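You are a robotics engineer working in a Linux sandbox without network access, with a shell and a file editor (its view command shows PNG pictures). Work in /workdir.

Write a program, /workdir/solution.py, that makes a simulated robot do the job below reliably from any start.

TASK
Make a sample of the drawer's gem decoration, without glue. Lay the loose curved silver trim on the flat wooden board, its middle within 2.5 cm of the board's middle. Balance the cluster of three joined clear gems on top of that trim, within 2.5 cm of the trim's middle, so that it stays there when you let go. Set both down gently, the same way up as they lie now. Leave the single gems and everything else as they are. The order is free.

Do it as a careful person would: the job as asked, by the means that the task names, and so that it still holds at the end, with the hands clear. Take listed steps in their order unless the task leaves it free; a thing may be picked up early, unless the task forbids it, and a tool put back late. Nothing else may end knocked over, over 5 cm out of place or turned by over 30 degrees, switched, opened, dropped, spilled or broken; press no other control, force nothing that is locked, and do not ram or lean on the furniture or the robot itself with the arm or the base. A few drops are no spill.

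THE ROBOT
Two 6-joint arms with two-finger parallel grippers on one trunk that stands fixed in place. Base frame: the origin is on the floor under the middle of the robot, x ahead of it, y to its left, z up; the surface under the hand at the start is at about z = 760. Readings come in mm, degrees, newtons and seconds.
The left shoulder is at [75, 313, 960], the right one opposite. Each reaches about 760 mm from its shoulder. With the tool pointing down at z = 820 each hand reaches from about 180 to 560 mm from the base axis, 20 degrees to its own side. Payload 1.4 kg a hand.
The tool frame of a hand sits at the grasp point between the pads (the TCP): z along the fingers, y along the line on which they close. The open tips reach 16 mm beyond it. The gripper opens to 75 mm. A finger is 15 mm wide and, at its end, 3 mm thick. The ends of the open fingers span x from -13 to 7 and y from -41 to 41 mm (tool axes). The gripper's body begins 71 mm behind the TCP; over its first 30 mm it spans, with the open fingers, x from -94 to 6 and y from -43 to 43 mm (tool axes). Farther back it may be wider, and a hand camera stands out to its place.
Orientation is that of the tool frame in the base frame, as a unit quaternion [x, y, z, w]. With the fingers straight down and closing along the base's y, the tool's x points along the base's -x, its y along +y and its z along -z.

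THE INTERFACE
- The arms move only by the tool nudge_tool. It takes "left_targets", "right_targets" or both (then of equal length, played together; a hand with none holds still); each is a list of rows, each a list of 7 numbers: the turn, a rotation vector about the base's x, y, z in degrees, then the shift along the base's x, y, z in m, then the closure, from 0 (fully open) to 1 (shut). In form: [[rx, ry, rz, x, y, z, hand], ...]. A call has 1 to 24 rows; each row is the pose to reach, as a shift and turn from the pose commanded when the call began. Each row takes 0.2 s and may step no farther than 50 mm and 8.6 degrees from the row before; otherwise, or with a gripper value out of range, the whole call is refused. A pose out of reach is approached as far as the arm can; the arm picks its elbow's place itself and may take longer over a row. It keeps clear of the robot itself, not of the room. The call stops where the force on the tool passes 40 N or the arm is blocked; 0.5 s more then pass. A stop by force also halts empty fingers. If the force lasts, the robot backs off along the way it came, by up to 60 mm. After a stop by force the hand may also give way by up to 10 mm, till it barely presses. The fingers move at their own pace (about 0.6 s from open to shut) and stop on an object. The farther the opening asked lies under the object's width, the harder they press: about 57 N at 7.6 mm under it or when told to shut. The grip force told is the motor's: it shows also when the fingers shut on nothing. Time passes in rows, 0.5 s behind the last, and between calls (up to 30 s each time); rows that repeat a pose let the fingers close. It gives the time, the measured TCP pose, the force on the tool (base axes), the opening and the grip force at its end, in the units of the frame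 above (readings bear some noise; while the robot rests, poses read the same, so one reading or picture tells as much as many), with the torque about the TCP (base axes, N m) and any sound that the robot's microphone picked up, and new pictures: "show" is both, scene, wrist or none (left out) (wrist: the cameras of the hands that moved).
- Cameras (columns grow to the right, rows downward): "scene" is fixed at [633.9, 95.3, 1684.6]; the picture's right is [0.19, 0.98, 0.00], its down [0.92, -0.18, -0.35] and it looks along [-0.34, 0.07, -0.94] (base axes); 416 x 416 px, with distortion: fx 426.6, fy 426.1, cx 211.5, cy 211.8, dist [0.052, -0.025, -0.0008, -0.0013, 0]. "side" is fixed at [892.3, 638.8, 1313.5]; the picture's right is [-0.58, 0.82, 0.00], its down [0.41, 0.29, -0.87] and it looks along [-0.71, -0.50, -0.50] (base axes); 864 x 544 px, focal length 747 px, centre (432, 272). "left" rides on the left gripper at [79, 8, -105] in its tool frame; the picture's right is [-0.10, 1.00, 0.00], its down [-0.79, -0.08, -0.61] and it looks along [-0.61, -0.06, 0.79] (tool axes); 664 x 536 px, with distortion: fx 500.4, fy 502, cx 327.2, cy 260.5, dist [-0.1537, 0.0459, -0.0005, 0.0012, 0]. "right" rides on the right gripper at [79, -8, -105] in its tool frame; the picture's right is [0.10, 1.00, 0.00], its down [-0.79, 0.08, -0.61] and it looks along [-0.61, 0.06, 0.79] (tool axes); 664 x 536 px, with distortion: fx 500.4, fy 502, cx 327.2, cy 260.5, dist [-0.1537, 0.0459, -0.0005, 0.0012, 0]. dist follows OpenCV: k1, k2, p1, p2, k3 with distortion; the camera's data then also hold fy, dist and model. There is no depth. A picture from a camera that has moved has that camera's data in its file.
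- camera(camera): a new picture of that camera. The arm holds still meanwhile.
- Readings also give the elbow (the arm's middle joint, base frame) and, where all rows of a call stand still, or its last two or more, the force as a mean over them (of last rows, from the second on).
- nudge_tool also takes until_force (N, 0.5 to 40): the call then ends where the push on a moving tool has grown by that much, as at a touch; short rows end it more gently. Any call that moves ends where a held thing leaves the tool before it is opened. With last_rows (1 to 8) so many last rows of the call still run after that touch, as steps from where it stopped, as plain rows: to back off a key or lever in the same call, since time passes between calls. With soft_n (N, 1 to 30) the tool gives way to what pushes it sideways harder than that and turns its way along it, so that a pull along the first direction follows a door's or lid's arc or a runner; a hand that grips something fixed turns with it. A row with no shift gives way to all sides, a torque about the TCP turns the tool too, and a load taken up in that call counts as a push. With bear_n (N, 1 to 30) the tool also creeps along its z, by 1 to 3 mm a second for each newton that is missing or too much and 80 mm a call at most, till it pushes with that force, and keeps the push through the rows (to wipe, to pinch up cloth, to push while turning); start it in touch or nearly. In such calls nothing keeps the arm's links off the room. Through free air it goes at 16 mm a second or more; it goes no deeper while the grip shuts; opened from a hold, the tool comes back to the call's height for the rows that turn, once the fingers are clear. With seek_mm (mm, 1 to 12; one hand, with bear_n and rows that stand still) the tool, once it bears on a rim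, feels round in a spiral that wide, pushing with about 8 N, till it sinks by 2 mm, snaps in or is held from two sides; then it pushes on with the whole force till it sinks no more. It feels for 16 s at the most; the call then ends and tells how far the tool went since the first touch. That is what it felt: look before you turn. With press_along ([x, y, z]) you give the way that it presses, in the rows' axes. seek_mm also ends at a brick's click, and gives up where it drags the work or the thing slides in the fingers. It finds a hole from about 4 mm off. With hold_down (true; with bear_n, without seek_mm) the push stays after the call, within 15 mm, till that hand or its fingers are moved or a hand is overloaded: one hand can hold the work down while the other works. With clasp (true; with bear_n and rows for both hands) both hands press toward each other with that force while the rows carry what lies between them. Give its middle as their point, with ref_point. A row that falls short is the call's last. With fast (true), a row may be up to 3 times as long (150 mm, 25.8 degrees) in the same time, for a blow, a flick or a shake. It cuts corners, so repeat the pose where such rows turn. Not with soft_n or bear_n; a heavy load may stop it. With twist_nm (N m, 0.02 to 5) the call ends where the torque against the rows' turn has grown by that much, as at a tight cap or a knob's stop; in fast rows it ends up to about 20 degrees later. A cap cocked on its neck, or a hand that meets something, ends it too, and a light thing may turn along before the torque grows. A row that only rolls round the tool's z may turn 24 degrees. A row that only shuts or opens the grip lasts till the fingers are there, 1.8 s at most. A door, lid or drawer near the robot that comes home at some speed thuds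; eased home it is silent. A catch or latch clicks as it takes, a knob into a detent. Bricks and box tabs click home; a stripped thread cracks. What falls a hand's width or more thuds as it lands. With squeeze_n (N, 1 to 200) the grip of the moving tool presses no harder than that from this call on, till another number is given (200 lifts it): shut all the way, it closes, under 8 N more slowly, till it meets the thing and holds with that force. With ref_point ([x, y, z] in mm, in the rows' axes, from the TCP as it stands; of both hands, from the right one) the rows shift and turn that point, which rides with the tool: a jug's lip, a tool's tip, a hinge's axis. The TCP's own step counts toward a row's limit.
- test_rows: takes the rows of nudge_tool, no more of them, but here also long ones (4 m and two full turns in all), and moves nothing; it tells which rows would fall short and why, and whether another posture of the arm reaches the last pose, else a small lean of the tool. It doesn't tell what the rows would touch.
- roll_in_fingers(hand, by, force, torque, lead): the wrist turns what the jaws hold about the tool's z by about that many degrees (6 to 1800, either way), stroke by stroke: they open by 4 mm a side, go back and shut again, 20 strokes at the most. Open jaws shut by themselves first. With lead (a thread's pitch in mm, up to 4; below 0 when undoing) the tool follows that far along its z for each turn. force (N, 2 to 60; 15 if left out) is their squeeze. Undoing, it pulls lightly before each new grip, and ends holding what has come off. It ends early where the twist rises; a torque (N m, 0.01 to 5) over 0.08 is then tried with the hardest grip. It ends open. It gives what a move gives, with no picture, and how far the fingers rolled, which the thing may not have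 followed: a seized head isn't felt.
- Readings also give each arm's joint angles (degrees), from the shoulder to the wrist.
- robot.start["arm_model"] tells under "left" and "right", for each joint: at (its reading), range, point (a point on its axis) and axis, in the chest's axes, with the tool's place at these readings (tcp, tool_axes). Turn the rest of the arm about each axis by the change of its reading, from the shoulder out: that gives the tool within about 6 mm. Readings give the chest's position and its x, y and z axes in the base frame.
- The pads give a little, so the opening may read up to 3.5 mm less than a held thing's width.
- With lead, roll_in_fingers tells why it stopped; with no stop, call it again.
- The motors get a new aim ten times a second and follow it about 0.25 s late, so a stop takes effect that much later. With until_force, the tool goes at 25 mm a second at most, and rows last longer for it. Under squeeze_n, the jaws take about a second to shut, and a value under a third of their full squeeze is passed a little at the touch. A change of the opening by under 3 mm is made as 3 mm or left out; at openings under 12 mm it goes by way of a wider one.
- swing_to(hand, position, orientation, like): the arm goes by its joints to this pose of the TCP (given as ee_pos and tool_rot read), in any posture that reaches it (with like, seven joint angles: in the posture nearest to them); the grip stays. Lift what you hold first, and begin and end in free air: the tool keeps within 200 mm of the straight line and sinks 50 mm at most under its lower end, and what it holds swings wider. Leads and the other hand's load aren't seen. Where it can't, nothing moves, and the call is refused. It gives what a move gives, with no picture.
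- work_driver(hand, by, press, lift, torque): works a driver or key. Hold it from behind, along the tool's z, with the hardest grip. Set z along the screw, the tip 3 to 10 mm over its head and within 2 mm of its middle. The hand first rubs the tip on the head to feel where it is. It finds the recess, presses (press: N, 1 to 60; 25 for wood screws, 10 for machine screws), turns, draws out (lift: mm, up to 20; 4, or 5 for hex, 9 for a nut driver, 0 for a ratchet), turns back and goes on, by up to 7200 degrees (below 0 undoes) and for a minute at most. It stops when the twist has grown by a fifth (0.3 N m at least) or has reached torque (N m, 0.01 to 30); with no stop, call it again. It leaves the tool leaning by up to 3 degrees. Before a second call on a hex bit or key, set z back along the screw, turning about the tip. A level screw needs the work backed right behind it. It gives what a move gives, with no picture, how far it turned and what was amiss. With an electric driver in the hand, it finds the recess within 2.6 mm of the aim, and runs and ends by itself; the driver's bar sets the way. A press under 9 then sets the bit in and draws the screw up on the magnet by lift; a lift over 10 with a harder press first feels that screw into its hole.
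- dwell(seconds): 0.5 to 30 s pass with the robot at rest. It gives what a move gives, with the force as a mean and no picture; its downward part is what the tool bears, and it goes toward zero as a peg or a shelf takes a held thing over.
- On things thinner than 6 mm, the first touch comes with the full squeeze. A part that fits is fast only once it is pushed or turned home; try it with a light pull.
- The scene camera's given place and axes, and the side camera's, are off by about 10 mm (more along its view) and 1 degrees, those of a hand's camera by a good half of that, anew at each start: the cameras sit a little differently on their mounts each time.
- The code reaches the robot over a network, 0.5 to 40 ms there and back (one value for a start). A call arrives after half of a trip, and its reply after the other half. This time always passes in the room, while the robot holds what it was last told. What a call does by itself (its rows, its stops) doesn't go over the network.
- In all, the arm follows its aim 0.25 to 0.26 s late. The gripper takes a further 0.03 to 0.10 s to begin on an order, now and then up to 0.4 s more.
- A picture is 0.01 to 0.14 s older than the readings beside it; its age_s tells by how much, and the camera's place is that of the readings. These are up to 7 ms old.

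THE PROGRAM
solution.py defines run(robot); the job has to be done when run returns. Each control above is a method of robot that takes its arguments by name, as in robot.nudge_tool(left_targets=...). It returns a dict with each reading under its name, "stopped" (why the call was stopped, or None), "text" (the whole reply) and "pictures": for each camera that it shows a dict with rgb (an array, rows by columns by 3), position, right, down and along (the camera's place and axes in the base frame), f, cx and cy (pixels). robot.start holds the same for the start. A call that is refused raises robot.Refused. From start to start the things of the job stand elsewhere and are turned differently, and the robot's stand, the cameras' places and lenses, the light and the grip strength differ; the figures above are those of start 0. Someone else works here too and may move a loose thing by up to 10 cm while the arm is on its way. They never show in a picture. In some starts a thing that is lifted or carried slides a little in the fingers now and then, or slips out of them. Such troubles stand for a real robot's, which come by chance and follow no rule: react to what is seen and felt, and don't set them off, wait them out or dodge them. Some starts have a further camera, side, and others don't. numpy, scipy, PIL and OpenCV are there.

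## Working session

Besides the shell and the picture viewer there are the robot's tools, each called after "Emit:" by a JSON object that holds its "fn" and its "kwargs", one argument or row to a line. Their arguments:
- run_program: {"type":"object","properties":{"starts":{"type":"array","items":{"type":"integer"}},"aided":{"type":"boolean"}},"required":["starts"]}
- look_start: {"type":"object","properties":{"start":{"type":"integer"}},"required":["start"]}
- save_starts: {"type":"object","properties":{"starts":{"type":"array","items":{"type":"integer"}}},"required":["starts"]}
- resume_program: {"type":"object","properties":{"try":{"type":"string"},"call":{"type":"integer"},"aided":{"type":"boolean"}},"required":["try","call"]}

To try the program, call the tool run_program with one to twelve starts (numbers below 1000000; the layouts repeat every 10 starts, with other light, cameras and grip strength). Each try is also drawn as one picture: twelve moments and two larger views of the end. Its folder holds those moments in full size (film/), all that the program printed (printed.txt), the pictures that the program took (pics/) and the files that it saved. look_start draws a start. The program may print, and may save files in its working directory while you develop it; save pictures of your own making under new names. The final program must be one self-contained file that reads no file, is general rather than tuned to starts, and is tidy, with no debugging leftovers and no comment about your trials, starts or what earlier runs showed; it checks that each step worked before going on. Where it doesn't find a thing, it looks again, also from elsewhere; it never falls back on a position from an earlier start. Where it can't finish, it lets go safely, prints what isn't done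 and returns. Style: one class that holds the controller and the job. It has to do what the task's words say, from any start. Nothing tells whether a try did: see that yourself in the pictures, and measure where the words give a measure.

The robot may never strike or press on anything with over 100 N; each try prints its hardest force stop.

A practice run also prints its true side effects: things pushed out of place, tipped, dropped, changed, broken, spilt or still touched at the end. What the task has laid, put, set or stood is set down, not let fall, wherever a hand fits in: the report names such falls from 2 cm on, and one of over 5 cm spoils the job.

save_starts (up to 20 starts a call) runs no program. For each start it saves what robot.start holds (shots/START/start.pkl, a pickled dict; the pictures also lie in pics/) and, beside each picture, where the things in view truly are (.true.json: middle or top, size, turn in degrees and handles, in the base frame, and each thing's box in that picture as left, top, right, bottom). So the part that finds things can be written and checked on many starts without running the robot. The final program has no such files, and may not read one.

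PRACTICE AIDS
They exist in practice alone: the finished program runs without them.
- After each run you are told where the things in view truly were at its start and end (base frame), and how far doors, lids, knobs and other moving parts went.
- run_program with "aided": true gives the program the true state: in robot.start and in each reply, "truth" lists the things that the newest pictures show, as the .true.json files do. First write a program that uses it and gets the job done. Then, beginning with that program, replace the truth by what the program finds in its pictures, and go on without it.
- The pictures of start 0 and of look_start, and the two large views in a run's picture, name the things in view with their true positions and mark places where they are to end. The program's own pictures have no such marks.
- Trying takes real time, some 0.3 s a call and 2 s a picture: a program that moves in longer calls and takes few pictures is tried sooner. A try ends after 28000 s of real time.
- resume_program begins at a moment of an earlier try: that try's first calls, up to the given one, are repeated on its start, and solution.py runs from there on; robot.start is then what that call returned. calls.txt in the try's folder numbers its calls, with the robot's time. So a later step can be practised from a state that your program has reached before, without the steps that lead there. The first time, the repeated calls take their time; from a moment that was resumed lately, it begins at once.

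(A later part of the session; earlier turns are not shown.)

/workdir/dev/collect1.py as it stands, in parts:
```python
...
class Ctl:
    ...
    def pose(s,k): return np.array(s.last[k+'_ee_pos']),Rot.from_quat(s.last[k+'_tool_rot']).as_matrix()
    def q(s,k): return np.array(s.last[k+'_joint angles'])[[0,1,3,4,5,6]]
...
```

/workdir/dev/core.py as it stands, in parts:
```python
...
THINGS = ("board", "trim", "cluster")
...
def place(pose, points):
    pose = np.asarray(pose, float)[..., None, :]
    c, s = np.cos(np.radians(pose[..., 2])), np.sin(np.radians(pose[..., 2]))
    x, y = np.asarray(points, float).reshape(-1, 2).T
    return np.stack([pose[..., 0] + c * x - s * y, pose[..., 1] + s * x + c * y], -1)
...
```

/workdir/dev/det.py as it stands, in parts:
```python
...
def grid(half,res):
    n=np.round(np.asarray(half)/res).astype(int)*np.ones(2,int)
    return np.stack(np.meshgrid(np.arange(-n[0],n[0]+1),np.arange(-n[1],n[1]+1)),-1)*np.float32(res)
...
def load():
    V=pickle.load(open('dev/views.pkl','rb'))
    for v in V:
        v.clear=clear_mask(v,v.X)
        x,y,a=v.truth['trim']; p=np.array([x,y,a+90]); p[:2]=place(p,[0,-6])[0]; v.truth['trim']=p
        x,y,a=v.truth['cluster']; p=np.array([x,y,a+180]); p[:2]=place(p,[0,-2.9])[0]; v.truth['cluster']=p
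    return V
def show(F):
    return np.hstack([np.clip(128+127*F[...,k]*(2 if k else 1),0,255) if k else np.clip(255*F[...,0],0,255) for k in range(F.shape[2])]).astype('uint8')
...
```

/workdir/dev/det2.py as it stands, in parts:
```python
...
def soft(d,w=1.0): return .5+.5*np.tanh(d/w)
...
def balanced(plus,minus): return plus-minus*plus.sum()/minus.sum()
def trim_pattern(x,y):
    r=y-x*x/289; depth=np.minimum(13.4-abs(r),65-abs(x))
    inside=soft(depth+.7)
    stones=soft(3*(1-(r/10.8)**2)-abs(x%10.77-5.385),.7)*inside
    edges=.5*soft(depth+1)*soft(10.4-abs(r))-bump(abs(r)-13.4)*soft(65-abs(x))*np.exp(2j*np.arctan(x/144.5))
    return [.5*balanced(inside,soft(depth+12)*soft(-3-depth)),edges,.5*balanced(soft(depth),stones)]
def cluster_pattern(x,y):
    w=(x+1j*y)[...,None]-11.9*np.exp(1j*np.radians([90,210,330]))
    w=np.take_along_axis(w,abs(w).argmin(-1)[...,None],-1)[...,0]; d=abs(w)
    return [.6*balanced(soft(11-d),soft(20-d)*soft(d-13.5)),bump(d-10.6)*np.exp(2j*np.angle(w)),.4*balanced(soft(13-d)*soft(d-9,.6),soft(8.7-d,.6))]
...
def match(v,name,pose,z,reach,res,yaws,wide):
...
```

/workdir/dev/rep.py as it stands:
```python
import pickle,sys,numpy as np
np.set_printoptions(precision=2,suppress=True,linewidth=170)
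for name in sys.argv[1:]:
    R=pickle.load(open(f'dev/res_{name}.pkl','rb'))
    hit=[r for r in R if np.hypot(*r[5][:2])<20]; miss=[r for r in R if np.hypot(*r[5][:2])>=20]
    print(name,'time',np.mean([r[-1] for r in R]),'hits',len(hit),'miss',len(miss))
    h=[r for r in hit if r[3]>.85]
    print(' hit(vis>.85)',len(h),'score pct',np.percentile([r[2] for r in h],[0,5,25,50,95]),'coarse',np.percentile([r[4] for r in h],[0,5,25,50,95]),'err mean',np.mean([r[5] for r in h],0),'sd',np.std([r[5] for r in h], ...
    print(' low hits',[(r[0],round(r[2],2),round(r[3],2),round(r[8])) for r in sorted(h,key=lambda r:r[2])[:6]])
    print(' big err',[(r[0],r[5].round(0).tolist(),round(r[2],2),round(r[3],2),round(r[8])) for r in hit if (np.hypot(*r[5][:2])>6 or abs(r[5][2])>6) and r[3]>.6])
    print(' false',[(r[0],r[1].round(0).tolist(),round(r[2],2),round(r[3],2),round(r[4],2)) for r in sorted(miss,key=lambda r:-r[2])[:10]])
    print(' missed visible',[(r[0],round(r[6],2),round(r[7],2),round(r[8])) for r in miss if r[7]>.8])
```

```bash
cd /workdir && cat > dev/tplan.py <<'E'
import sys; sys.path.insert(0,'dev')
from sol import *
import pickle,time
np.set_printoptions(precision=1,suppress=True,linewidth=170)
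L=[((346,73,-102),(518,146),(385,-109,135)),((294,199,64),(454,16),(340,-181,-113)),((403,164,-6),(503,-60),(437,3,-83)),((375,275,87),(539,98),(447,-76,-14)),((491,230,-172),(564,30),(487,-112,91)),((283,131,78),(451,78),(373,-145,18)),((382,122,105),(520,-49),(421,-100,-175)),((290,100,-90),(436,126),(269,-46,2)),((367,131,-91),(497,-34),(308,-173,-98)),((333,70,81),(519,124),(471,-95,100)),((382,122,105),(595,-108),(421,-100,-175)),((491,230,-172),(640,-30),(487,-112,91)),((375,275,87),(539,98),(447,-176,-14))]
st=pickle.load(open('shots/0/start.pkl','rb'))
for i,(b,t,c) in enumerate(L):
    g=GemSample(SimpleNamespace(start=st)); g.believe('board',b,760); g.believe('trim',(t[0],t[1]-7,0),760); g.believe('cluster',(c[0],c[1],c[2]+180),760)
    g.arm=g.arms[0]
    for name in('trim','cluster'):
        for leg in range(3):
            t0=time.time(); p=g.plan(name); p.arm.calibrated=True; g.arm=p.arm
            s=g.grip_stances(name,g.pose(name),760,p.grasp,p.lean); q=g.readings_for(p.arm,s)[2]
            out=f'{i} {name} {p.arm.side} grasp {p.grasp} lean {p.lean} q {q.round()} look cost {g.viewpoint(p.arm,name,230,s[3],p.lean)[1]:.1f}'
            if p.spot is not None: print(out,'SPOT',p.spot,round(time.time()-t0,1)); g.believe(name,p.spot,760); continue
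            seats,costs=g.seat_costs(p.arm,name,p.grasp,p.lean); k=costs.argmin(); base=THINGS[name].bases[-1]
            print(out,'seat cost %.1f askew %.0f'%(costs[k],wrap(seats[k,2]+p.grasp[2]-g.pose(base)[2],180)),round(time.time()-t0,1)); g.believe(name,seats[k],g.top(base)); break
    print('     calib',[[round(g.viewpoint(a,'board',310,g.bearing(a,g.pose('board'))+s,l)[1],1) for s,l in((-70,10),(-30,-10),(0,20),(35,-5),(70,15))] for a in g.arms])
E
cat > dev/tdet.py <<'E'
import sys; sys.path.insert(0,'dev')
from det import load
import sol,pickle,time
from sol import *
cv2.setNumThreads(1)
V=load(); name=sys.argv[1]; out=[]
for v in V[::int(sys.argv[2])]:
    v.focal,v.centre,v.dist=np.float32(v.focal),np.float32(v.centre),np.float32(v.dist); v.rgb=v.rgb.astype(np.float32)
    t=v.truth[name]; per=THINGS[name].period
    t0=time.time(); r=match(v,name,np.array([410.,30,0]),760,(220,320),True); f=match(v,name,r.pose,760,THINGS[name].slack); dt=time.time()-t0
    e=compose(invert(t),f.pose); e[2]=wrap(e[2],per); tv=match(v,name,t,760,(3,3))
    out.append((v.tag,f.pose,f.quality,f.share,r.quality,e,tv.quality,tv.share,np.linalg.norm(np.r_[t[:2],770]-v.pos),dt)); v.rgb=None
pickle.dump(out,open(f'dev/res_{name}.pkl','wb'))
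E
export OMP_NUM_THREADS=1 OPENBLAS_NUM_THREADS=1; (python dev/tdet.py cluster 1; python dev/tdet.py board 3) & python dev/tplan.py | sed 's/np.float64//g'; python dev/tdet.py trim 2; wait;  python dev/rep.py trim cluster board | sed 's/np.float[0-9]*//g'
```

```text
0 trim left grasp [0. 0. 0.] lean 10.0 q [19. 57. 64. 49. 93. 19.] look cost 0.0 seat cost 0.0 askew 0 3.2
0 cluster left grasp [  3.   -1.8 240. ] lean 0.0 q [  57.   65.   50.   64.   89. -108.] look cost 1.2 seat cost 0.0 askew 0 1.8
     calib [[(0.0), (0.0), (0.0), (0.0), (0.0)], [(0.0), (0.4), (0.0), (0.1), (0.0)]]
1 trim left grasp [0. 0. 0.] lean 10.0 q [36. 58. 61. 52. 95. 36.] look cost 0.0 seat cost 0.0 askew 0 2.5
1 cluster left grasp [  3.   -1.8 240. ] lean 20.0 q [60. 66. 48. 45. 92.  7.] look cost 1.8 seat cost 0.0 askew 0 1.1
     calib [[(0.0), (0.0), (0.4), (0.0), (0.0)], [(2.7), (1.8), (0.0), (1.6), (1.0)]]
2 trim left grasp [0. 0. 0.] lean 30.0 q [ 43.  65.  51.  41. 110.  40.] look cost 0.1 seat cost 0.0 askew 0 1.7
2 cluster left grasp [ -3.   -1.7 120. ] lean 0.0 q [ 44.  55.  70.  54.  89. -99.] look cost 0.0 seat cost 0.0 askew 0 1.0
     calib [[(0.0), (0.0), (0.0), (0.0), (0.0)], [(1.8), (2.8), (0.0), (2.1), (2.3)]]
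3 trim left grasp [0. 0. 0.] lean 15.0 q [24. 62. 55. 49. 96. 23.] look cost 0.0 seat cost 0.0 askew 0 1.6
3 cluster left grasp [ -3.   -1.7 120. ] lean 20.0 q [ 43.  63.  55.  44.  79. -29.] look cost 0.8 seat cost 0.0 askew 0 1.5
     calib [[(0.0), (0.0), (0.0), (0.0), (0.0)], [(6.1), (5.8), (0.1), (4.6), (5.7)]]
4 trim left grasp [0. 0. 0.] lean 30.0 q [ 32.  61.  58.  33. 105.  28.] look cost 0.1 seat cost 0.0 askew 0 1.8
4 cluster right grasp [  0.    3.5 180. ] lean 0.0 q [ 29.  59.  63.  57.  90. -62.] look cost 0.0 SPOT [410. -60. 271.] 2.6
4 cluster left grasp [ -3.   -1.7 300. ] lean 0.0 q [ 51.  59.  62.  58.  89. -98.] look cost 0.7 seat cost 0.0 askew 0 1.1
     calib [[(0.0), (0.1), (0.0), (0.0), (0.0)], [(9.4), (6.5), (0.2), (6.4), (9.1)]]
5 trim left grasp [0. 0. 0.] lean 0.0 q [28. 59. 60. 60. 89. 28.] look cost 0.0 seat cost 0.0 askew 0 1.8
5 cluster right grasp [ -3.   -1.7 120. ] lean 5.0 q [ 23.  33. 110.  34.  94.  64.] look cost 0.0 seat cost 0.6 askew 15 1.1
     calib [[(0.0), (0.0), (0.1), (0.0), (0.4)], [(0.7), (0.4), (0.0), (0.3), (0.0)]]
6 trim right grasp [0. 0. 0.] lean 25.0 q [ 30.  52.  75.  30. 102.  28.] look cost 0.0 seat cost 0.0 askew 0 2.0
6 cluster right grasp [ -3.   -1.7 300. ] lean 0.0 q [23. 43. 93. 43. 89. 78.] look cost 0.0 seat cost 2.0 askew 15 1.4
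     calib [[(0.0), (0.0), (0.0), (0.0), (0.0)], [(0.7), (1.4), (0.0), (1.0), (0.7)]]
7 trim left grasp [0. 0. 0.] lean 0.0 q [23. 51. 77. 52. 89. 23.] look cost 0.0 seat cost 0.0 askew 0 2.0
7 cluster left grasp [0.  3.5 0. ] lean 0.0 q [  66.   38.  102.   39.   89. -112.] look cost 0.4 seat cost 0.0 askew 0 1.4
     calib [[(0.0), (0.0), (0.0), (0.0), (0.1)], [(0.1), (0.4), (0.0), (0.1), (0.0)]]
8 trim left grasp [0. 0. 0.] lean 25.0 q [ 41.  62.  54.  43. 105.  38.] look cost 0.0 seat cost 0.0 askew 0 1.5
8 cluster right grasp [  3.   -1.8 420. ] lean 0.0 q [  37.   18.  136.   26.   90. -105.] look cost 0.0 seat cost 0.9 askew 30 1.0
     calib [[(0.0), (0.0), (0.0), (0.0), (0.0)], [(0.7), (1.3), (0.0), (1.0), (0.6)]]
9 trim left grasp [0. 0. 0.] lean 10.0 q [21. 59. 59. 51. 93. 21.] look cost 0.0 seat cost 0.0 askew 0 1.9
9 cluster right grasp [0.  3.5 0. ] lean 0.0 q [ 21.  50.  80.  49.  89. 101.] look cost 0.0 seat cost 0.0 askew 0 1.1
     calib [[(0.0), (0.0), (0.0), (0.0), (0.0)], [(0.0), (0.4), (0.0), (0.1), (0.0)]]
10 trim right grasp [-20.    1.4  -7.9] lean 30.0 q [ 23.  54.  72.  26. 105.  27.] look cost 0.1 seat cost 0.1 askew 7 1.6
10 cluster right grasp [ -3.   -1.7 300. ] lean 0.0 q [23. 43. 93. 43. 89. 78.] look cost 0.0 seat cost 2.0 askew 0 1.1
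     calib [[(0.0), (0.0), (0.0), (0.0), (0.0)], [(0.7), (1.4), (0.0), (1.0), (0.7)]]
trim time 3.0303815718050355 hits 91 miss 44
 hit(vis>.85) 38 score pct [0.57 0.68 0.71 0.75 0.82] coarse [0.51 0.55 0.57 0.62 0.68] err mean [ 0.88 -0.96 -0.5 ] sd [2.35 1.4  0.91]
 low hits [('28r35', (0.57), (1.0), 467), ('20l7', (0.65), (0.85), 461), ('24l2', (0.68), (0.99), 491), ('28r31', (0.68), (1.0), 219), ('20r28', (0.69), (1.0), 503), ('27r31', (0.69), (0.99), 232)]
 big err [('21l3', [-10.0, -2.0, -5.0], (0.81), (0.74), 550), ('23l1', [-10.0, -0.0, -5.0], (0.82), (0.71), 483), ('26l2', [-10.0, -2.0, -6.0], (0.76), (0.79), 471), ('26l4', [-12.0, -2.0, -4.0], (0.71), (0.61), 418), ('26l15', [5.0, -8.0, -2.0], (0.62), (0.66), 408), ('27r31', [-10.0, -2.0, -5.0], (0.69), (0.99), 232), ('28l7', [-9.0, -2.0, -5.0], (0.83), (0.68), 439)]
 false [('22l5', [537.0, 224.0, 243.0], (0.84), (0.07), (0.83)), ('20l17', [502.0, -15.0, 0.0], (0.82), (0.07), (0.84)), ('26r24', [438.0, 261.0, 295.0], (0.82), (0.07), (0.8)), ('24r35', [364.0, -89.0, 63.0], (0.81), (0.09), (0.74)), ('26l8', [456.0, 280.0, 319.0], (0.81), (0.08), (0.72)), ('26r26', [545.0, 64.0, 345.0], (0.78), (0.08), (0.78)), ('26r28', [514.0, 116.0, 218.0], (0.78), (0.08), (0.78)), ('24r22', [434.0, -70.0, 23.0], (0.77), (0.1), (0.82)), ('23r34', [392.0, -180.0, 166.0], (0.77), (0.08), (0.71)), ('21l5', [410.0, 328.0, 306.0], (0.77), (0.08), (0.74))]
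 missed visible []
cluster time 1.4605727869338705 hits 145 miss 124
 hit(vis>.85) 104 score pct [0.46 0.56 0.63 0.7  0.85] coarse [0.41 0.47 0.58 0.64 0.77] err mean [-0.36  0.15  0.16] sd [1.94 2.15 1.09]
 low hits [('26l18', (0.46), (1.0), 195), ('22r32', (0.54), (1.0), 293), ('21l19', (0.54), (1.0), 193), ('29l16', (0.55), (1.0), 233), ('29l18', (0.55), (1.0), 204), ('29l10', (0.55), (0.99), 508)]
 big err [('21l10', [5.0, 4.0, 6.0], (0.57), (1.0), 633), ('21l16', [-2.0, 7.0, 1.0], (0.7), (1.0), 288), ('25l16', [-6.0, 7.0, 1.0], (0.79), (1.0), 225), ('28l3', [8.0, -3.0, 2.0], (0.65), (1.0), 595), ('28l7', [6.0, -2.0, -1.0], (0.72), (0.84), 528)]
 false [('20l11', [564.0, 261.0, 105.0], (0.84), (0.13), (0.81)), ('28r26', [268.0, 275.0, 90.0], (0.83), (0.08), (0.79)), ('23l10', [513.0, 333.0, 73.0], (0.82), (0.08), (0.84)), ('21l4', [420.0, 164.0, 2.0], (0.82), (0.18), (0.8)), ('23l7', [471.0, 326.0, 62.0], (0.81), (0.1), (0.79)), ('26l1', [397.0, 333.0, 111.0], (0.8), (0.19), (0.82)), ('20l12', [577.0, 236.0, 8.0], (0.8), (0.13), (0.74)), ('26l13', [607.0, 24.0, 94.0], (0.79), (0.13), (0.78)), ('22l12', [630.0, 54.0, 103.0], (0.78), (0.12), (0.81)), ('21l12', [508.0, 98.0, 92.0], (0.78), (0.14), (0.75))]
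 missed visible []
board time 0.18165809843275282 hits 61 miss 29
 hit(vis>.85) 36 score pct [0.7  0.76 0.84 0.87 0.92] coarse [0.71 0.83 0.89 0.95 0.99] err mean [ 0.07 -0.27  0.  ] sd [1.27 1.13 0.75]
 low hits [('26r24', (0.7), (0.94), 277), ('27r28', (0.74), (0.88), 318), ('23r24', (0.77), (0.93), 286), ('23r27', (0.79), (1.0), 361), ('28r25', (0.79), (0.88), 267), ('22r26', (0.8), (1.0), 362)]
 big err []
 false [('27r31', [420.0, 336.0, 36.0], (0.99), (0.19), (1.15)), ('28r31', [458.0, -254.0, 145.0], (0.95), (0.19), (1.11)), ('28l16', [629.0, -240.0, 125.0], (0.95), (0.19), (1.1)), ('20l14', [508.0, -64.0, 145.0], (0.94), (0.19), (1.1)), ('23l11', [384.0, 109.0, 79.0], (0.94), (0.2), (1.11)), ('23r30', [605.0, -132.0, 156.0], (0.94), (0.19), (1.11)), ('23r34', [347.0, -53.0, 83.0], (0.93), (0.19), (1.12)), ('29l15', [280.0, 27.0, 174.0], (0.93), (0.22), (1.01)), ('28l12', [623.0, 254.0, 19.0], (0.93), (0.19), (1.08)), ('29l11', [605.0, -188.0, 150.0], (0.92), (0.19), (1.09))]
 missed visible []Traceback (most recent call last):
  File "/workdir/dev/tplan.py", line 12, in <module>
    t0=time.time(); p=g.plan(name); p.arm.calibrated=True; g.arm=p.arm
                      ~~~~~~^^^^^^
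  File "/workdir/dev/sol.py", line 738, in plan
    raise LookupError(f"the {name} or its place is out of reach")
LookupError: the trim or its place is out of reach
```

```bash
cd /workdir && python - <<'E'
import re
s=open('dev/sol.py').read()
s=s.replace("return [np.tanh((warmth - 0.25) / 0.12)]","return [1 + np.tanh((warmth - 0.25) / 0.12)]")
s=s.replace("return [(xx + yy) / scale - 0.5, ","return [(xx + yy) / scale, ")
s=s.replace("weights = (layers ** 2).sum(2)\n","weights = ((layers ** 2).sum(2) * (thing.depth(points) > -3)).astype(np.float32)\n")
s=s.replace("for x in (-40, -20, 0, 20, 40)","for x in (-52, -36, -18, 0, 18, 36, 52)")
open('dev/sol.py','w').write(s)
E
cat > dev/ttrim.py <<'E'
import sys; sys.path.insert(0,'dev')
from det import load
import sol,pickle,time
from sol import *
from PIL import Image
np.set_printoptions(precision=2,suppress=True,linewidth=170)
V=load(); D=[]
for v in V:
    v.focal,v.centre,v.dist=np.float32(v.focal),np.float32(v.centre),np.float32(v.dist); rgb0=v.rgb; v.rgb=v.rgb.astype(np.float32)
    t=compose(v.truth['trim'],(0,-1,0)); f=match(v,'trim',t,760,(4.5,5))
    if f.share>.35 and f.quality>.5 and v.tag not in('23r30','23l18'):
        rgb,clear=rectify(v,f.pose,783,grid((180,70),.6)); F=np.dstack(texture_features(rgb,clear,.6))*clear[...,None]
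        cam=place(invert(f.pose),v.pos[:2])
        D.append((v.tag,F.astype(np.float16),clear.astype(np.uint8),rgb.astype(np.uint8),f.quality,f.share,cam,v.pos[2]-783))
    v.rgb=None
pickle.dump(D,open('dev/trimpatch.pkl','wb')); print(len(D))
E
python dev/ttrim.py; cat > dev/ttrim2.py <<'E'
import sys; sys.path.insert(0,'dev')
from sol import *
import pickle
from det import show
from PIL import Image
D=pickle.load(open('dev/trimpatch.pkl','rb'))
rows=[]
for sel in (lambda d:d[6][0]<-1.7*abs(d[6][1]),lambda d:d[6][1]>abs(d[6][0])*.8,lambda d:d[6][1]<-abs(d[6][0])*.8):
    S=[d for d in D if sel(d)]; print(len(S))
    M=sum(d[1].astype(np.float32) for d in S)/(sum(d[2].astype(np.float32) for d in S)[...,None]+1e-3); rows.append(show(M))
A=np.dstack([np.vstack(rows)]*3); d={x[0]:x for x in D}
B=np.hstack([d[t][3] for t in('27r31','21l3','23l1','26l2')])
Image.fromarray(np.vstack([A,B])).save('m.png')
E
python dev/ttrim2.py
```

```text
150
99
29
11
```

View /workdir/m.png

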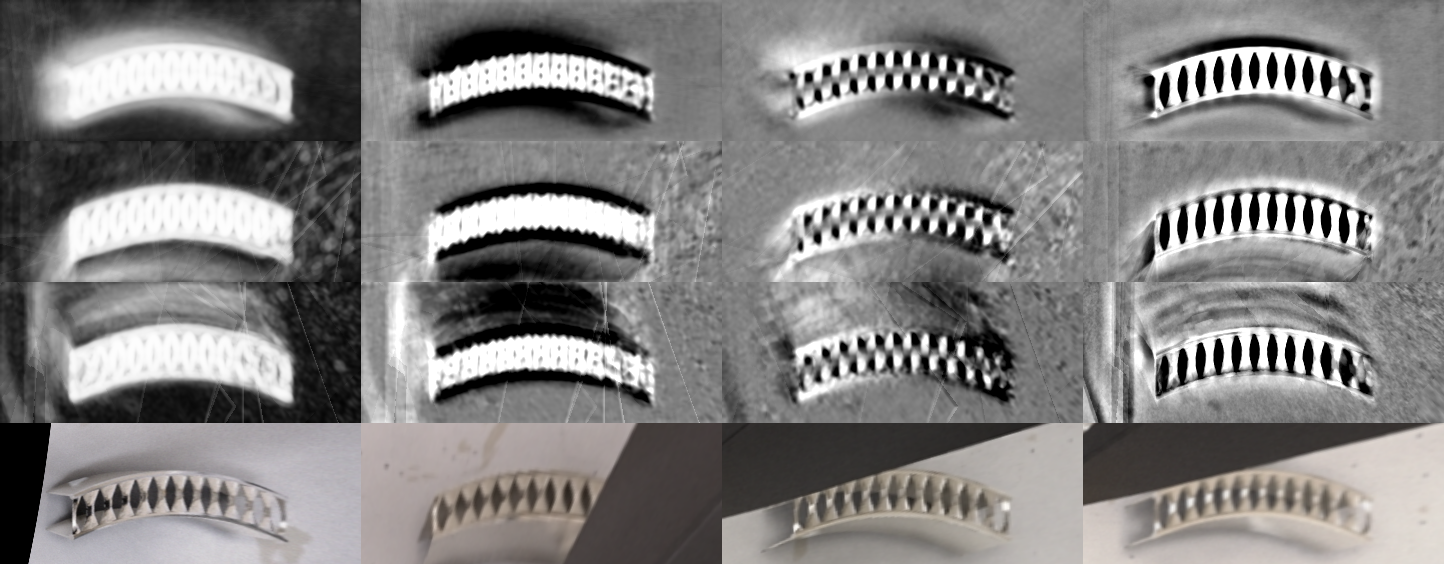

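```bash
cd /workdir && cat > dev/ttrim3.py <<'E'
import sys; sys.path.insert(0,'dev')
from sol import *
import pickle
from scipy.optimize import minimize
np.set_printoptions(precision=2,suppress=True,linewidth=170)
D=pickle.load(open('dev/trimpatch.pkl','rb')); G=grid((180,70),.6)
def comps(pose):
    p=place(invert(np.array(pose,float)),G); spin=np.exp(2j*np.radians(pose[2]))
    depth,along=trim_depth(p),p[...,0]; across=p[...,1]-along**2/(2*TRIM_RADIUS); z=0*depth
    ph=along%STONE_PITCH-STONE_PITCH/2
    stones=soft(3*(1-(across/10.8)**2)-abs(ph),.7)*soft(depth)
    rails=ridge(abs(across)-13.4)*soft(depth+4)*np.exp(2j*np.arctan(along/TRIM_RADIUS))*spin
    bars=soft(depth+1)*soft(10.4-abs(across))*spin
    cheq=1j*np.sin(2*np.pi*ph/STONE_PITCH)*np.tanh(across/3)*soft(depth-2)*spin
    beyond=soft(abs(along)-67)*soft(77-abs(along))*soft(13-abs(across))
    endbar=ridge(abs(along)-64.5)*soft(13.4-abs(across))*spin
    E=lambda e:[z,e.real,e.imag,z]
    C=[[soft(depth+.7),z,z,z],[-soft(depth+12)*soft(-3-depth),z,z,z],[-beyond,z,z,z],E(-rails),E(bars),E(cheq),E(-beyond*spin),E(endbar),[z,z,z,contrast(soft(depth),stones)]]
    return np.array([np.dstack(c) for c in C],np.float32),soft(depth+1).astype(np.float32)
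def slide(k): a=k*STONE_PITCH; return (a,a*a/2/TRIM_RADIUS,np.degrees(a/TRIM_RADIUS))
CS={k:comps(slide(k)) for k in(-2,-1,0,1,2)}; area=CS[0][1].sum()
S={}
for k,(C,w) in CS.items():
    rows=[]
    for tag,F,clear,*_ in D:
        F=F.astype(np.float32); best=None
        for dx in(-1,0,1):
          for dy in(-2,-1,0,1,2):
            s=np.r_[C.reshape(len(C),-1)@np.roll(F,(dy,dx),(0,1)).ravel(),-(w*clear).sum()]/area; v=s[[0,3,4,8]]@[.5,1,.5,.5]
            if best is None or v>best[0]: best=(v,s)
        rows.append(best[1])
    S[k]=np.array(rows)
pickle.dump(S,open('dev/trimS.pkl','wb'))
share=-S[0][:,-1]; print('true mean',(S[0]/share[:,None]).mean(0))
for k in(-1,1): print(k,((S[0]-S[k])*100).mean(0),((S[0]-S[k])*100).std(0))
E
python dev/ttrim3.py; cat > dev/ttrim4.py <<'E'
import pickle,numpy as np
from scipy.optimize import minimize
np.set_printoptions(precision=2,suppress=True,linewidth=170)
S=pickle.load(open('dev/trimS.pkl','rb')); share=-S[0][:,-1]
def rep(w):
    w=np.array(w,float); t=S[0][:,:-1]@w; typ=np.median(t/share); W=np.r_[w,.47*typ]
    m=np.min([(S[0]-S[k])@W for k in(-2,-1,1,2)],0)/typ*100
    print(w,'typ %.2f'%typ,'full',np.percentile(m[share>.97],[0,5,50]),(share>.97).sum(),'partial',np.percentile(m[share<=.97],[0,5,20,50]),(m[share<=.97]<0).sum(),(share<=.97).sum())
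rep([.5,.45,0,1,.5,0,0,0,.5])
rep([.5,.45,0,1,.5,.5,0,0,.3])
rep([.5,.45,0,1,.5,.7,.7,0,.3])
rep([.5,.45,0,1,.5,.7,.7,1,.3])
rep([.5,.45,.5,1,.5,.7,.7,1,.3])
rep([.5,.45,0,.8,.7,.7,1,1,.3])
rep([.5,.45,0,.8,.7,.7,1,1.5,.2])
rep([.5,.45,0,1,.7,1,1,1,.3])
E
python dev/ttrim4.py
```

```text
true mean [ 0.93 -0.39 -0.06  0.16  0.32  0.14 -0.    0.01  0.69 -1.  ]
-1 [-0.44  1.96  1.29  0.29  1.13  0.86  0.97  0.84  1.7   1.21] [3.75 2.77 2.26 0.62 1.48 0.8  1.64 0.7  2.89 4.54]
1 [ 5.05  0.06  1.17  0.71  2.16  1.32  1.65  0.41  7.49 -1.81] [2.45 2.13 1.48 0.47 1.09 0.6  1.46 0.66 3.33 4.13]
[0.5  0.45 0.   1.   0.5  0.   0.   0.   0.5 ] typ 0.96 full [0.38 1.83 4.26] 74 partial [-2.54 -1.84 -0.22  1.07] 23 76
[0.5  0.45 0.   1.   0.5  0.5  0.   0.   0.3 ] typ 0.89 full [0.69 2.59 4.83] 74 partial [-2.85 -2.05 -0.25  1.24] 20 76
[0.5  0.45 0.   1.   0.5  0.7  0.7  0.   0.3 ] typ 0.92 full [1.52 2.63 5.85] 74 partial [-3.97 -2.23  0.09  1.3 ] 15 76
[0.5  0.45 0.   1.   0.5  0.7  0.7  1.   0.3 ] typ 0.93 full [1.13 2.72 7.  ] 74 partial [-3.35 -2.37  0.47  2.14] 14 76
[0.5  0.45 0.5  1.   0.5  0.7  0.7  1.   0.3 ] typ 0.90 full [1.36 3.15 8.74] 74 partial [-5.59 -4.2  -1.03  1.58] 20 76
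[0.5  0.45 0.   0.8  0.7  0.7  1.   1.   0.3 ] typ 0.96 full [-0.17  2.45  7.5 ] 74 partial [-4.43 -2.51  0.39  2.05] 15 76
[0.5  0.45 0.   0.8  0.7  0.7  1.   1.5  0.2 ] typ 0.90 full [-1.27  2.4   8.33] 74 partial [-5.14 -3.43  0.37  2.28] 14 76
[0.5  0.45 0.   1.   0.7  1.   1.   1.   0.3 ] typ 1.04 full [0.59 2.68 7.37] 74 partial [-3.81 -1.96  0.56  2.1 ] 14 76
```

```bash
cd /workdir && python - <<'E'
s=open('dev/sol.py').read()
a=s.index('def trim_pattern'); b=s.index('def cluster_pattern')
s=s[:a]+'''def trim_pattern(points, spin):
    """Two rails and two end bars with a row of dark, pointed stones between them."""
    depth, along = trim_depth(points), points[..., 0]
    across, phase = points[..., 1] - along ** 2 / (2 * TRIM_RADIUS), along % STONE_PITCH - STONE_PITCH / 2
    beyond = abs(along) - TRIM_HALF[0]
    stones = soft(3 * (1 - (across / 10.8) ** 2) - abs(phase), 0.7) * soft(depth)
    rails = ridge(abs(across) - TRIM_HALF[1]) * soft(depth + 4) * np.exp(2j * np.arctan(along / TRIM_RADIUS))
    bars = soft(11 - abs(across)) * (0.5 * soft(1 - beyond) + ridge(beyond + 0.5) - 0.7 * soft(5 - abs(beyond - 7)))
    slants = 0.7j * np.sin(2 * np.pi * phase / STONE_PITCH) * np.tanh(across / 3) * soft(depth - 2)
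    edges = (bars + slants - rails) * spin
    busy = contrast(soft(depth + 0.7), soft(depth + 12) * soft(-3 - depth))
    return [0.5 * busy, edges.real, edges.imag, 0.3 * contrast(soft(depth), stones)]


'''+s[b:]
s=s.replace("(3 if name == \"board\" else 0.4 + 2 * noise) / fit.share ** 2","(4 if name == \"board\" else 0.4 + 2 * noise) / fit.share")
s=s.replace("""            self.believe(name, fit.pose, fit.floor)
            self.fuse(residuals)
""","""            self.believe(name, fit.pose, fit.floor)
            if fit.share > 0.97 or len(marks) > 3:
                self.fuse(residuals)
""")
s=s.replace("np.maximum(55 - angles[..., 2], 0) ** 2 / 150","np.maximum(50 - angles[..., 2], 0) ** 2 / 130")
s=s.replace("awkward = thing.lean_cost * leans ** 2 +","awkward = thing.lean_cost * leans ** 3 +").replace("lean_cost=0.001","lean_cost=1e-4").replace("lean_cost=0.01","lean_cost=6e-4")
open('dev/sol.py','w').write(s)
r=open('dev/rep.py').read()
r=r.replace("for r in sorted(miss,key=lambda r:-r[2])[:10]])","for r in sorted([m for m in miss if m[3]>.5],key=lambda r:-r[2])[:7]])\n    print(' false part',[(r[0],r[1].round(0).tolist(),round(r[2],2),round(r[3],2),round(r[4],2)) for r in sorted([m for m in miss if .2<m[3]<=.5],key=lambda r:-r[2])[:7]])")
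open('dev/rep.py','w').write(r)
E
export OMP_NUM_THREADS=1 OPENBLAS_NUM_THREADS=1; (python dev/tdet.py cluster 1; python dev/tdet.py board 3) & python dev/tdet.py trim 2; wait;  python dev/rep.py trim cluster board | sed 's/np.float[0-9]*//g'
```

```text
trim time 3.0105014906989203 hits 89 miss 46
 hit(vis>.85) 39 score pct [0.61 0.67 0.72 0.74 0.8 ] coarse [0.54 0.55 0.59 0.61 0.67] err mean [ 1.16 -0.97 -0.51] sd [1.57 1.39 0.5 ]
 low hits [('28r35', (0.61), (1.0), 467), ('24l2', (0.66), (1.0), 491), ('22r20', (0.67), (1.0), 445), ('20l7', (0.68), (0.86), 461), ('20r28', (0.68), (1.0), 503), ('22l11', (0.69), (1.0), 289)]
 big err [('21l3', [-10.0, -2.0, -5.0], (0.81), (0.74), 550), ('26l4', [-12.0, -2.0, -4.0], (0.65), (0.6), 418), ('26l15', [5.0, -8.0, -1.0], (0.68), (0.66), 408), ('28l7', [-9.0, -1.0, -5.0], (0.82), (0.68), 439)]
 false [('21l1', [433.0, 9.0, 352.0], (0.69), (0.61), (0.64)), ('27r24', [413.0, 122.0, 354.0], (0.61), (0.74), (0.54))]
 false part [('24r26', [470.0, 42.0, 183.0], (0.48), (0.28), (0.45)), ('23l5', [313.0, 52.0, 278.0], (0.47), (0.36), (0.44)), ('29l10', [488.0, 113.0, 349.0], (0.47), (0.46), (0.43)), ('26l8', [444.0, -70.0, 69.0], (0.45), (0.23), (0.45)), ('21l17', [616.0, 6.0, 15.0], (0.44), (0.35), (0.42)), ('24r24', [487.0, -5.0, 79.0], (0.43), (0.22), (0.41)), ('21l5', [379.0, -2.0, 70.0], (0.42), (0.22), (0.41))]
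 missed visible []
cluster time 1.4067159815791814 hits 140 miss 129
 hit(vis>.85) 108 score pct [0.46 0.56 0.64 0.71 0.86] coarse [0.41 0.48 0.59 0.64 0.8 ] err mean [-0.31  0.13  0.09] sd [2.   2.13 1.11]
 low hits [('26l18', (0.46), (1.0), 195), ('22r32', (0.54), (1.0), 293), ('21l19', (0.54), (1.0), 193), ('29l16', (0.55), (1.0), 233), ('29l18', (0.55), (1.0), 204), ('29l10', (0.56), (1.0), 508)]
 big err [('21l10', [5.0, 4.0, 6.0], (0.57), (1.0), 633), ('21l16', [-2.0, 7.0, 1.0], (0.7), (1.0), 288), ('25l16', [-6.0, 7.0, 1.0], (0.79), (1.0), 225), ('28l3', [8.0, -3.0, 2.0], (0.65), (1.0), 595), ('28l7', [6.0, -2.0, -1.0], (0.74), (0.88), 528)]
 false [('24r24', [512.0, 37.0, 30.0], (0.58), (0.77), (0.55)), ('24r23', [512.0, 36.0, 32.0], (0.58), (0.71), (0.57)), ('24r31', [583.0, 199.0, 13.0], (0.58), (0.63), (0.58)), ('24l8', [627.0, 10.0, 113.0], (0.57), (0.59), (0.54)), ('26l8', [466.0, -40.0, 36.0], (0.57), (0.8), (0.55)), ('24l3', [306.0, 322.0, 90.0], (0.56), (0.65), (0.55)), ('24l4', [630.0, 16.0, 73.0], (0.55), (0.53), (0.48))]
 false part [('24l9', [306.0, 134.0, 90.0], (0.68), (0.29), (0.66)), ('26l5', [562.0, -92.0, 58.0], (0.67), (0.35), (0.63)), ('26l7', [549.0, -89.0, 58.0], (0.66), (0.33), (0.6)), ('28l4', [447.0, -27.0, 38.0], (0.62), (0.48), (0.58)), ('29l6', [210.0, -113.0, 60.0], (0.56), (0.27), (0.45)), ('26r28', [306.0, 233.0, 88.0], (0.53), (0.27), (0.5)), ('29r24', [442.0, 49.0, 83.0], (0.48), (0.24), (0.49))]
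 missed visible []
board time 0.15467407173580594 hits 63 miss 27
 hit(vis>.85) 44 score pct [0.73 0.79 0.84 0.89 0.93] coarse [0.77 0.87 0.92 0.96 1.01] err mean [-0.07 -0.44 -0.05] sd [1.34 1.24 0.71]
 low hits [('26r24', (0.73), (1.0), 277), ('27r28', (0.77), (0.95), 318), ('23r24', (0.79), (1.0), 286), ('23r27', (0.79), (1.0), 361), ('22r26', (0.8), (1.0), 362), ('22l8', (0.82), (1.0), 346)]
 big err []
 false []
 false part [('22r33', [377.0, 165.0, 175.0], (0.89), (0.38), (0.97)), ('26l11', [355.0, 70.0, 13.0], (0.87), (0.22), (0.96)), ('20r34', [293.0, 75.0, 97.0], (0.74), (0.41), (0.82)), ('22l15', [455.0, 200.0, 79.0], (0.72), (0.39), (0.81)), ('23r30', [599.0, 358.0, 17.0], (0.35), (0.27), (0.38))]
 missed visible []/workdir/dev/sol.py:298: RuntimeWarning: divide by zero encountered in scalar divide
  quality=score[cell[::-1]] / share, share=share, gain=gain)
/workdir/dev/sol.py:298: RuntimeWarning: divide by zero encountered in scalar divide
  quality=score[cell[::-1]] / share, share=share, gain=gain)
```

```bash
cd /workdir && wc dev/sol.py dev/debug.py
```

```text
  920  5279 44746 dev/sol.py
   57   225  3185 dev/debug.py
  977  5504 47931 total
```

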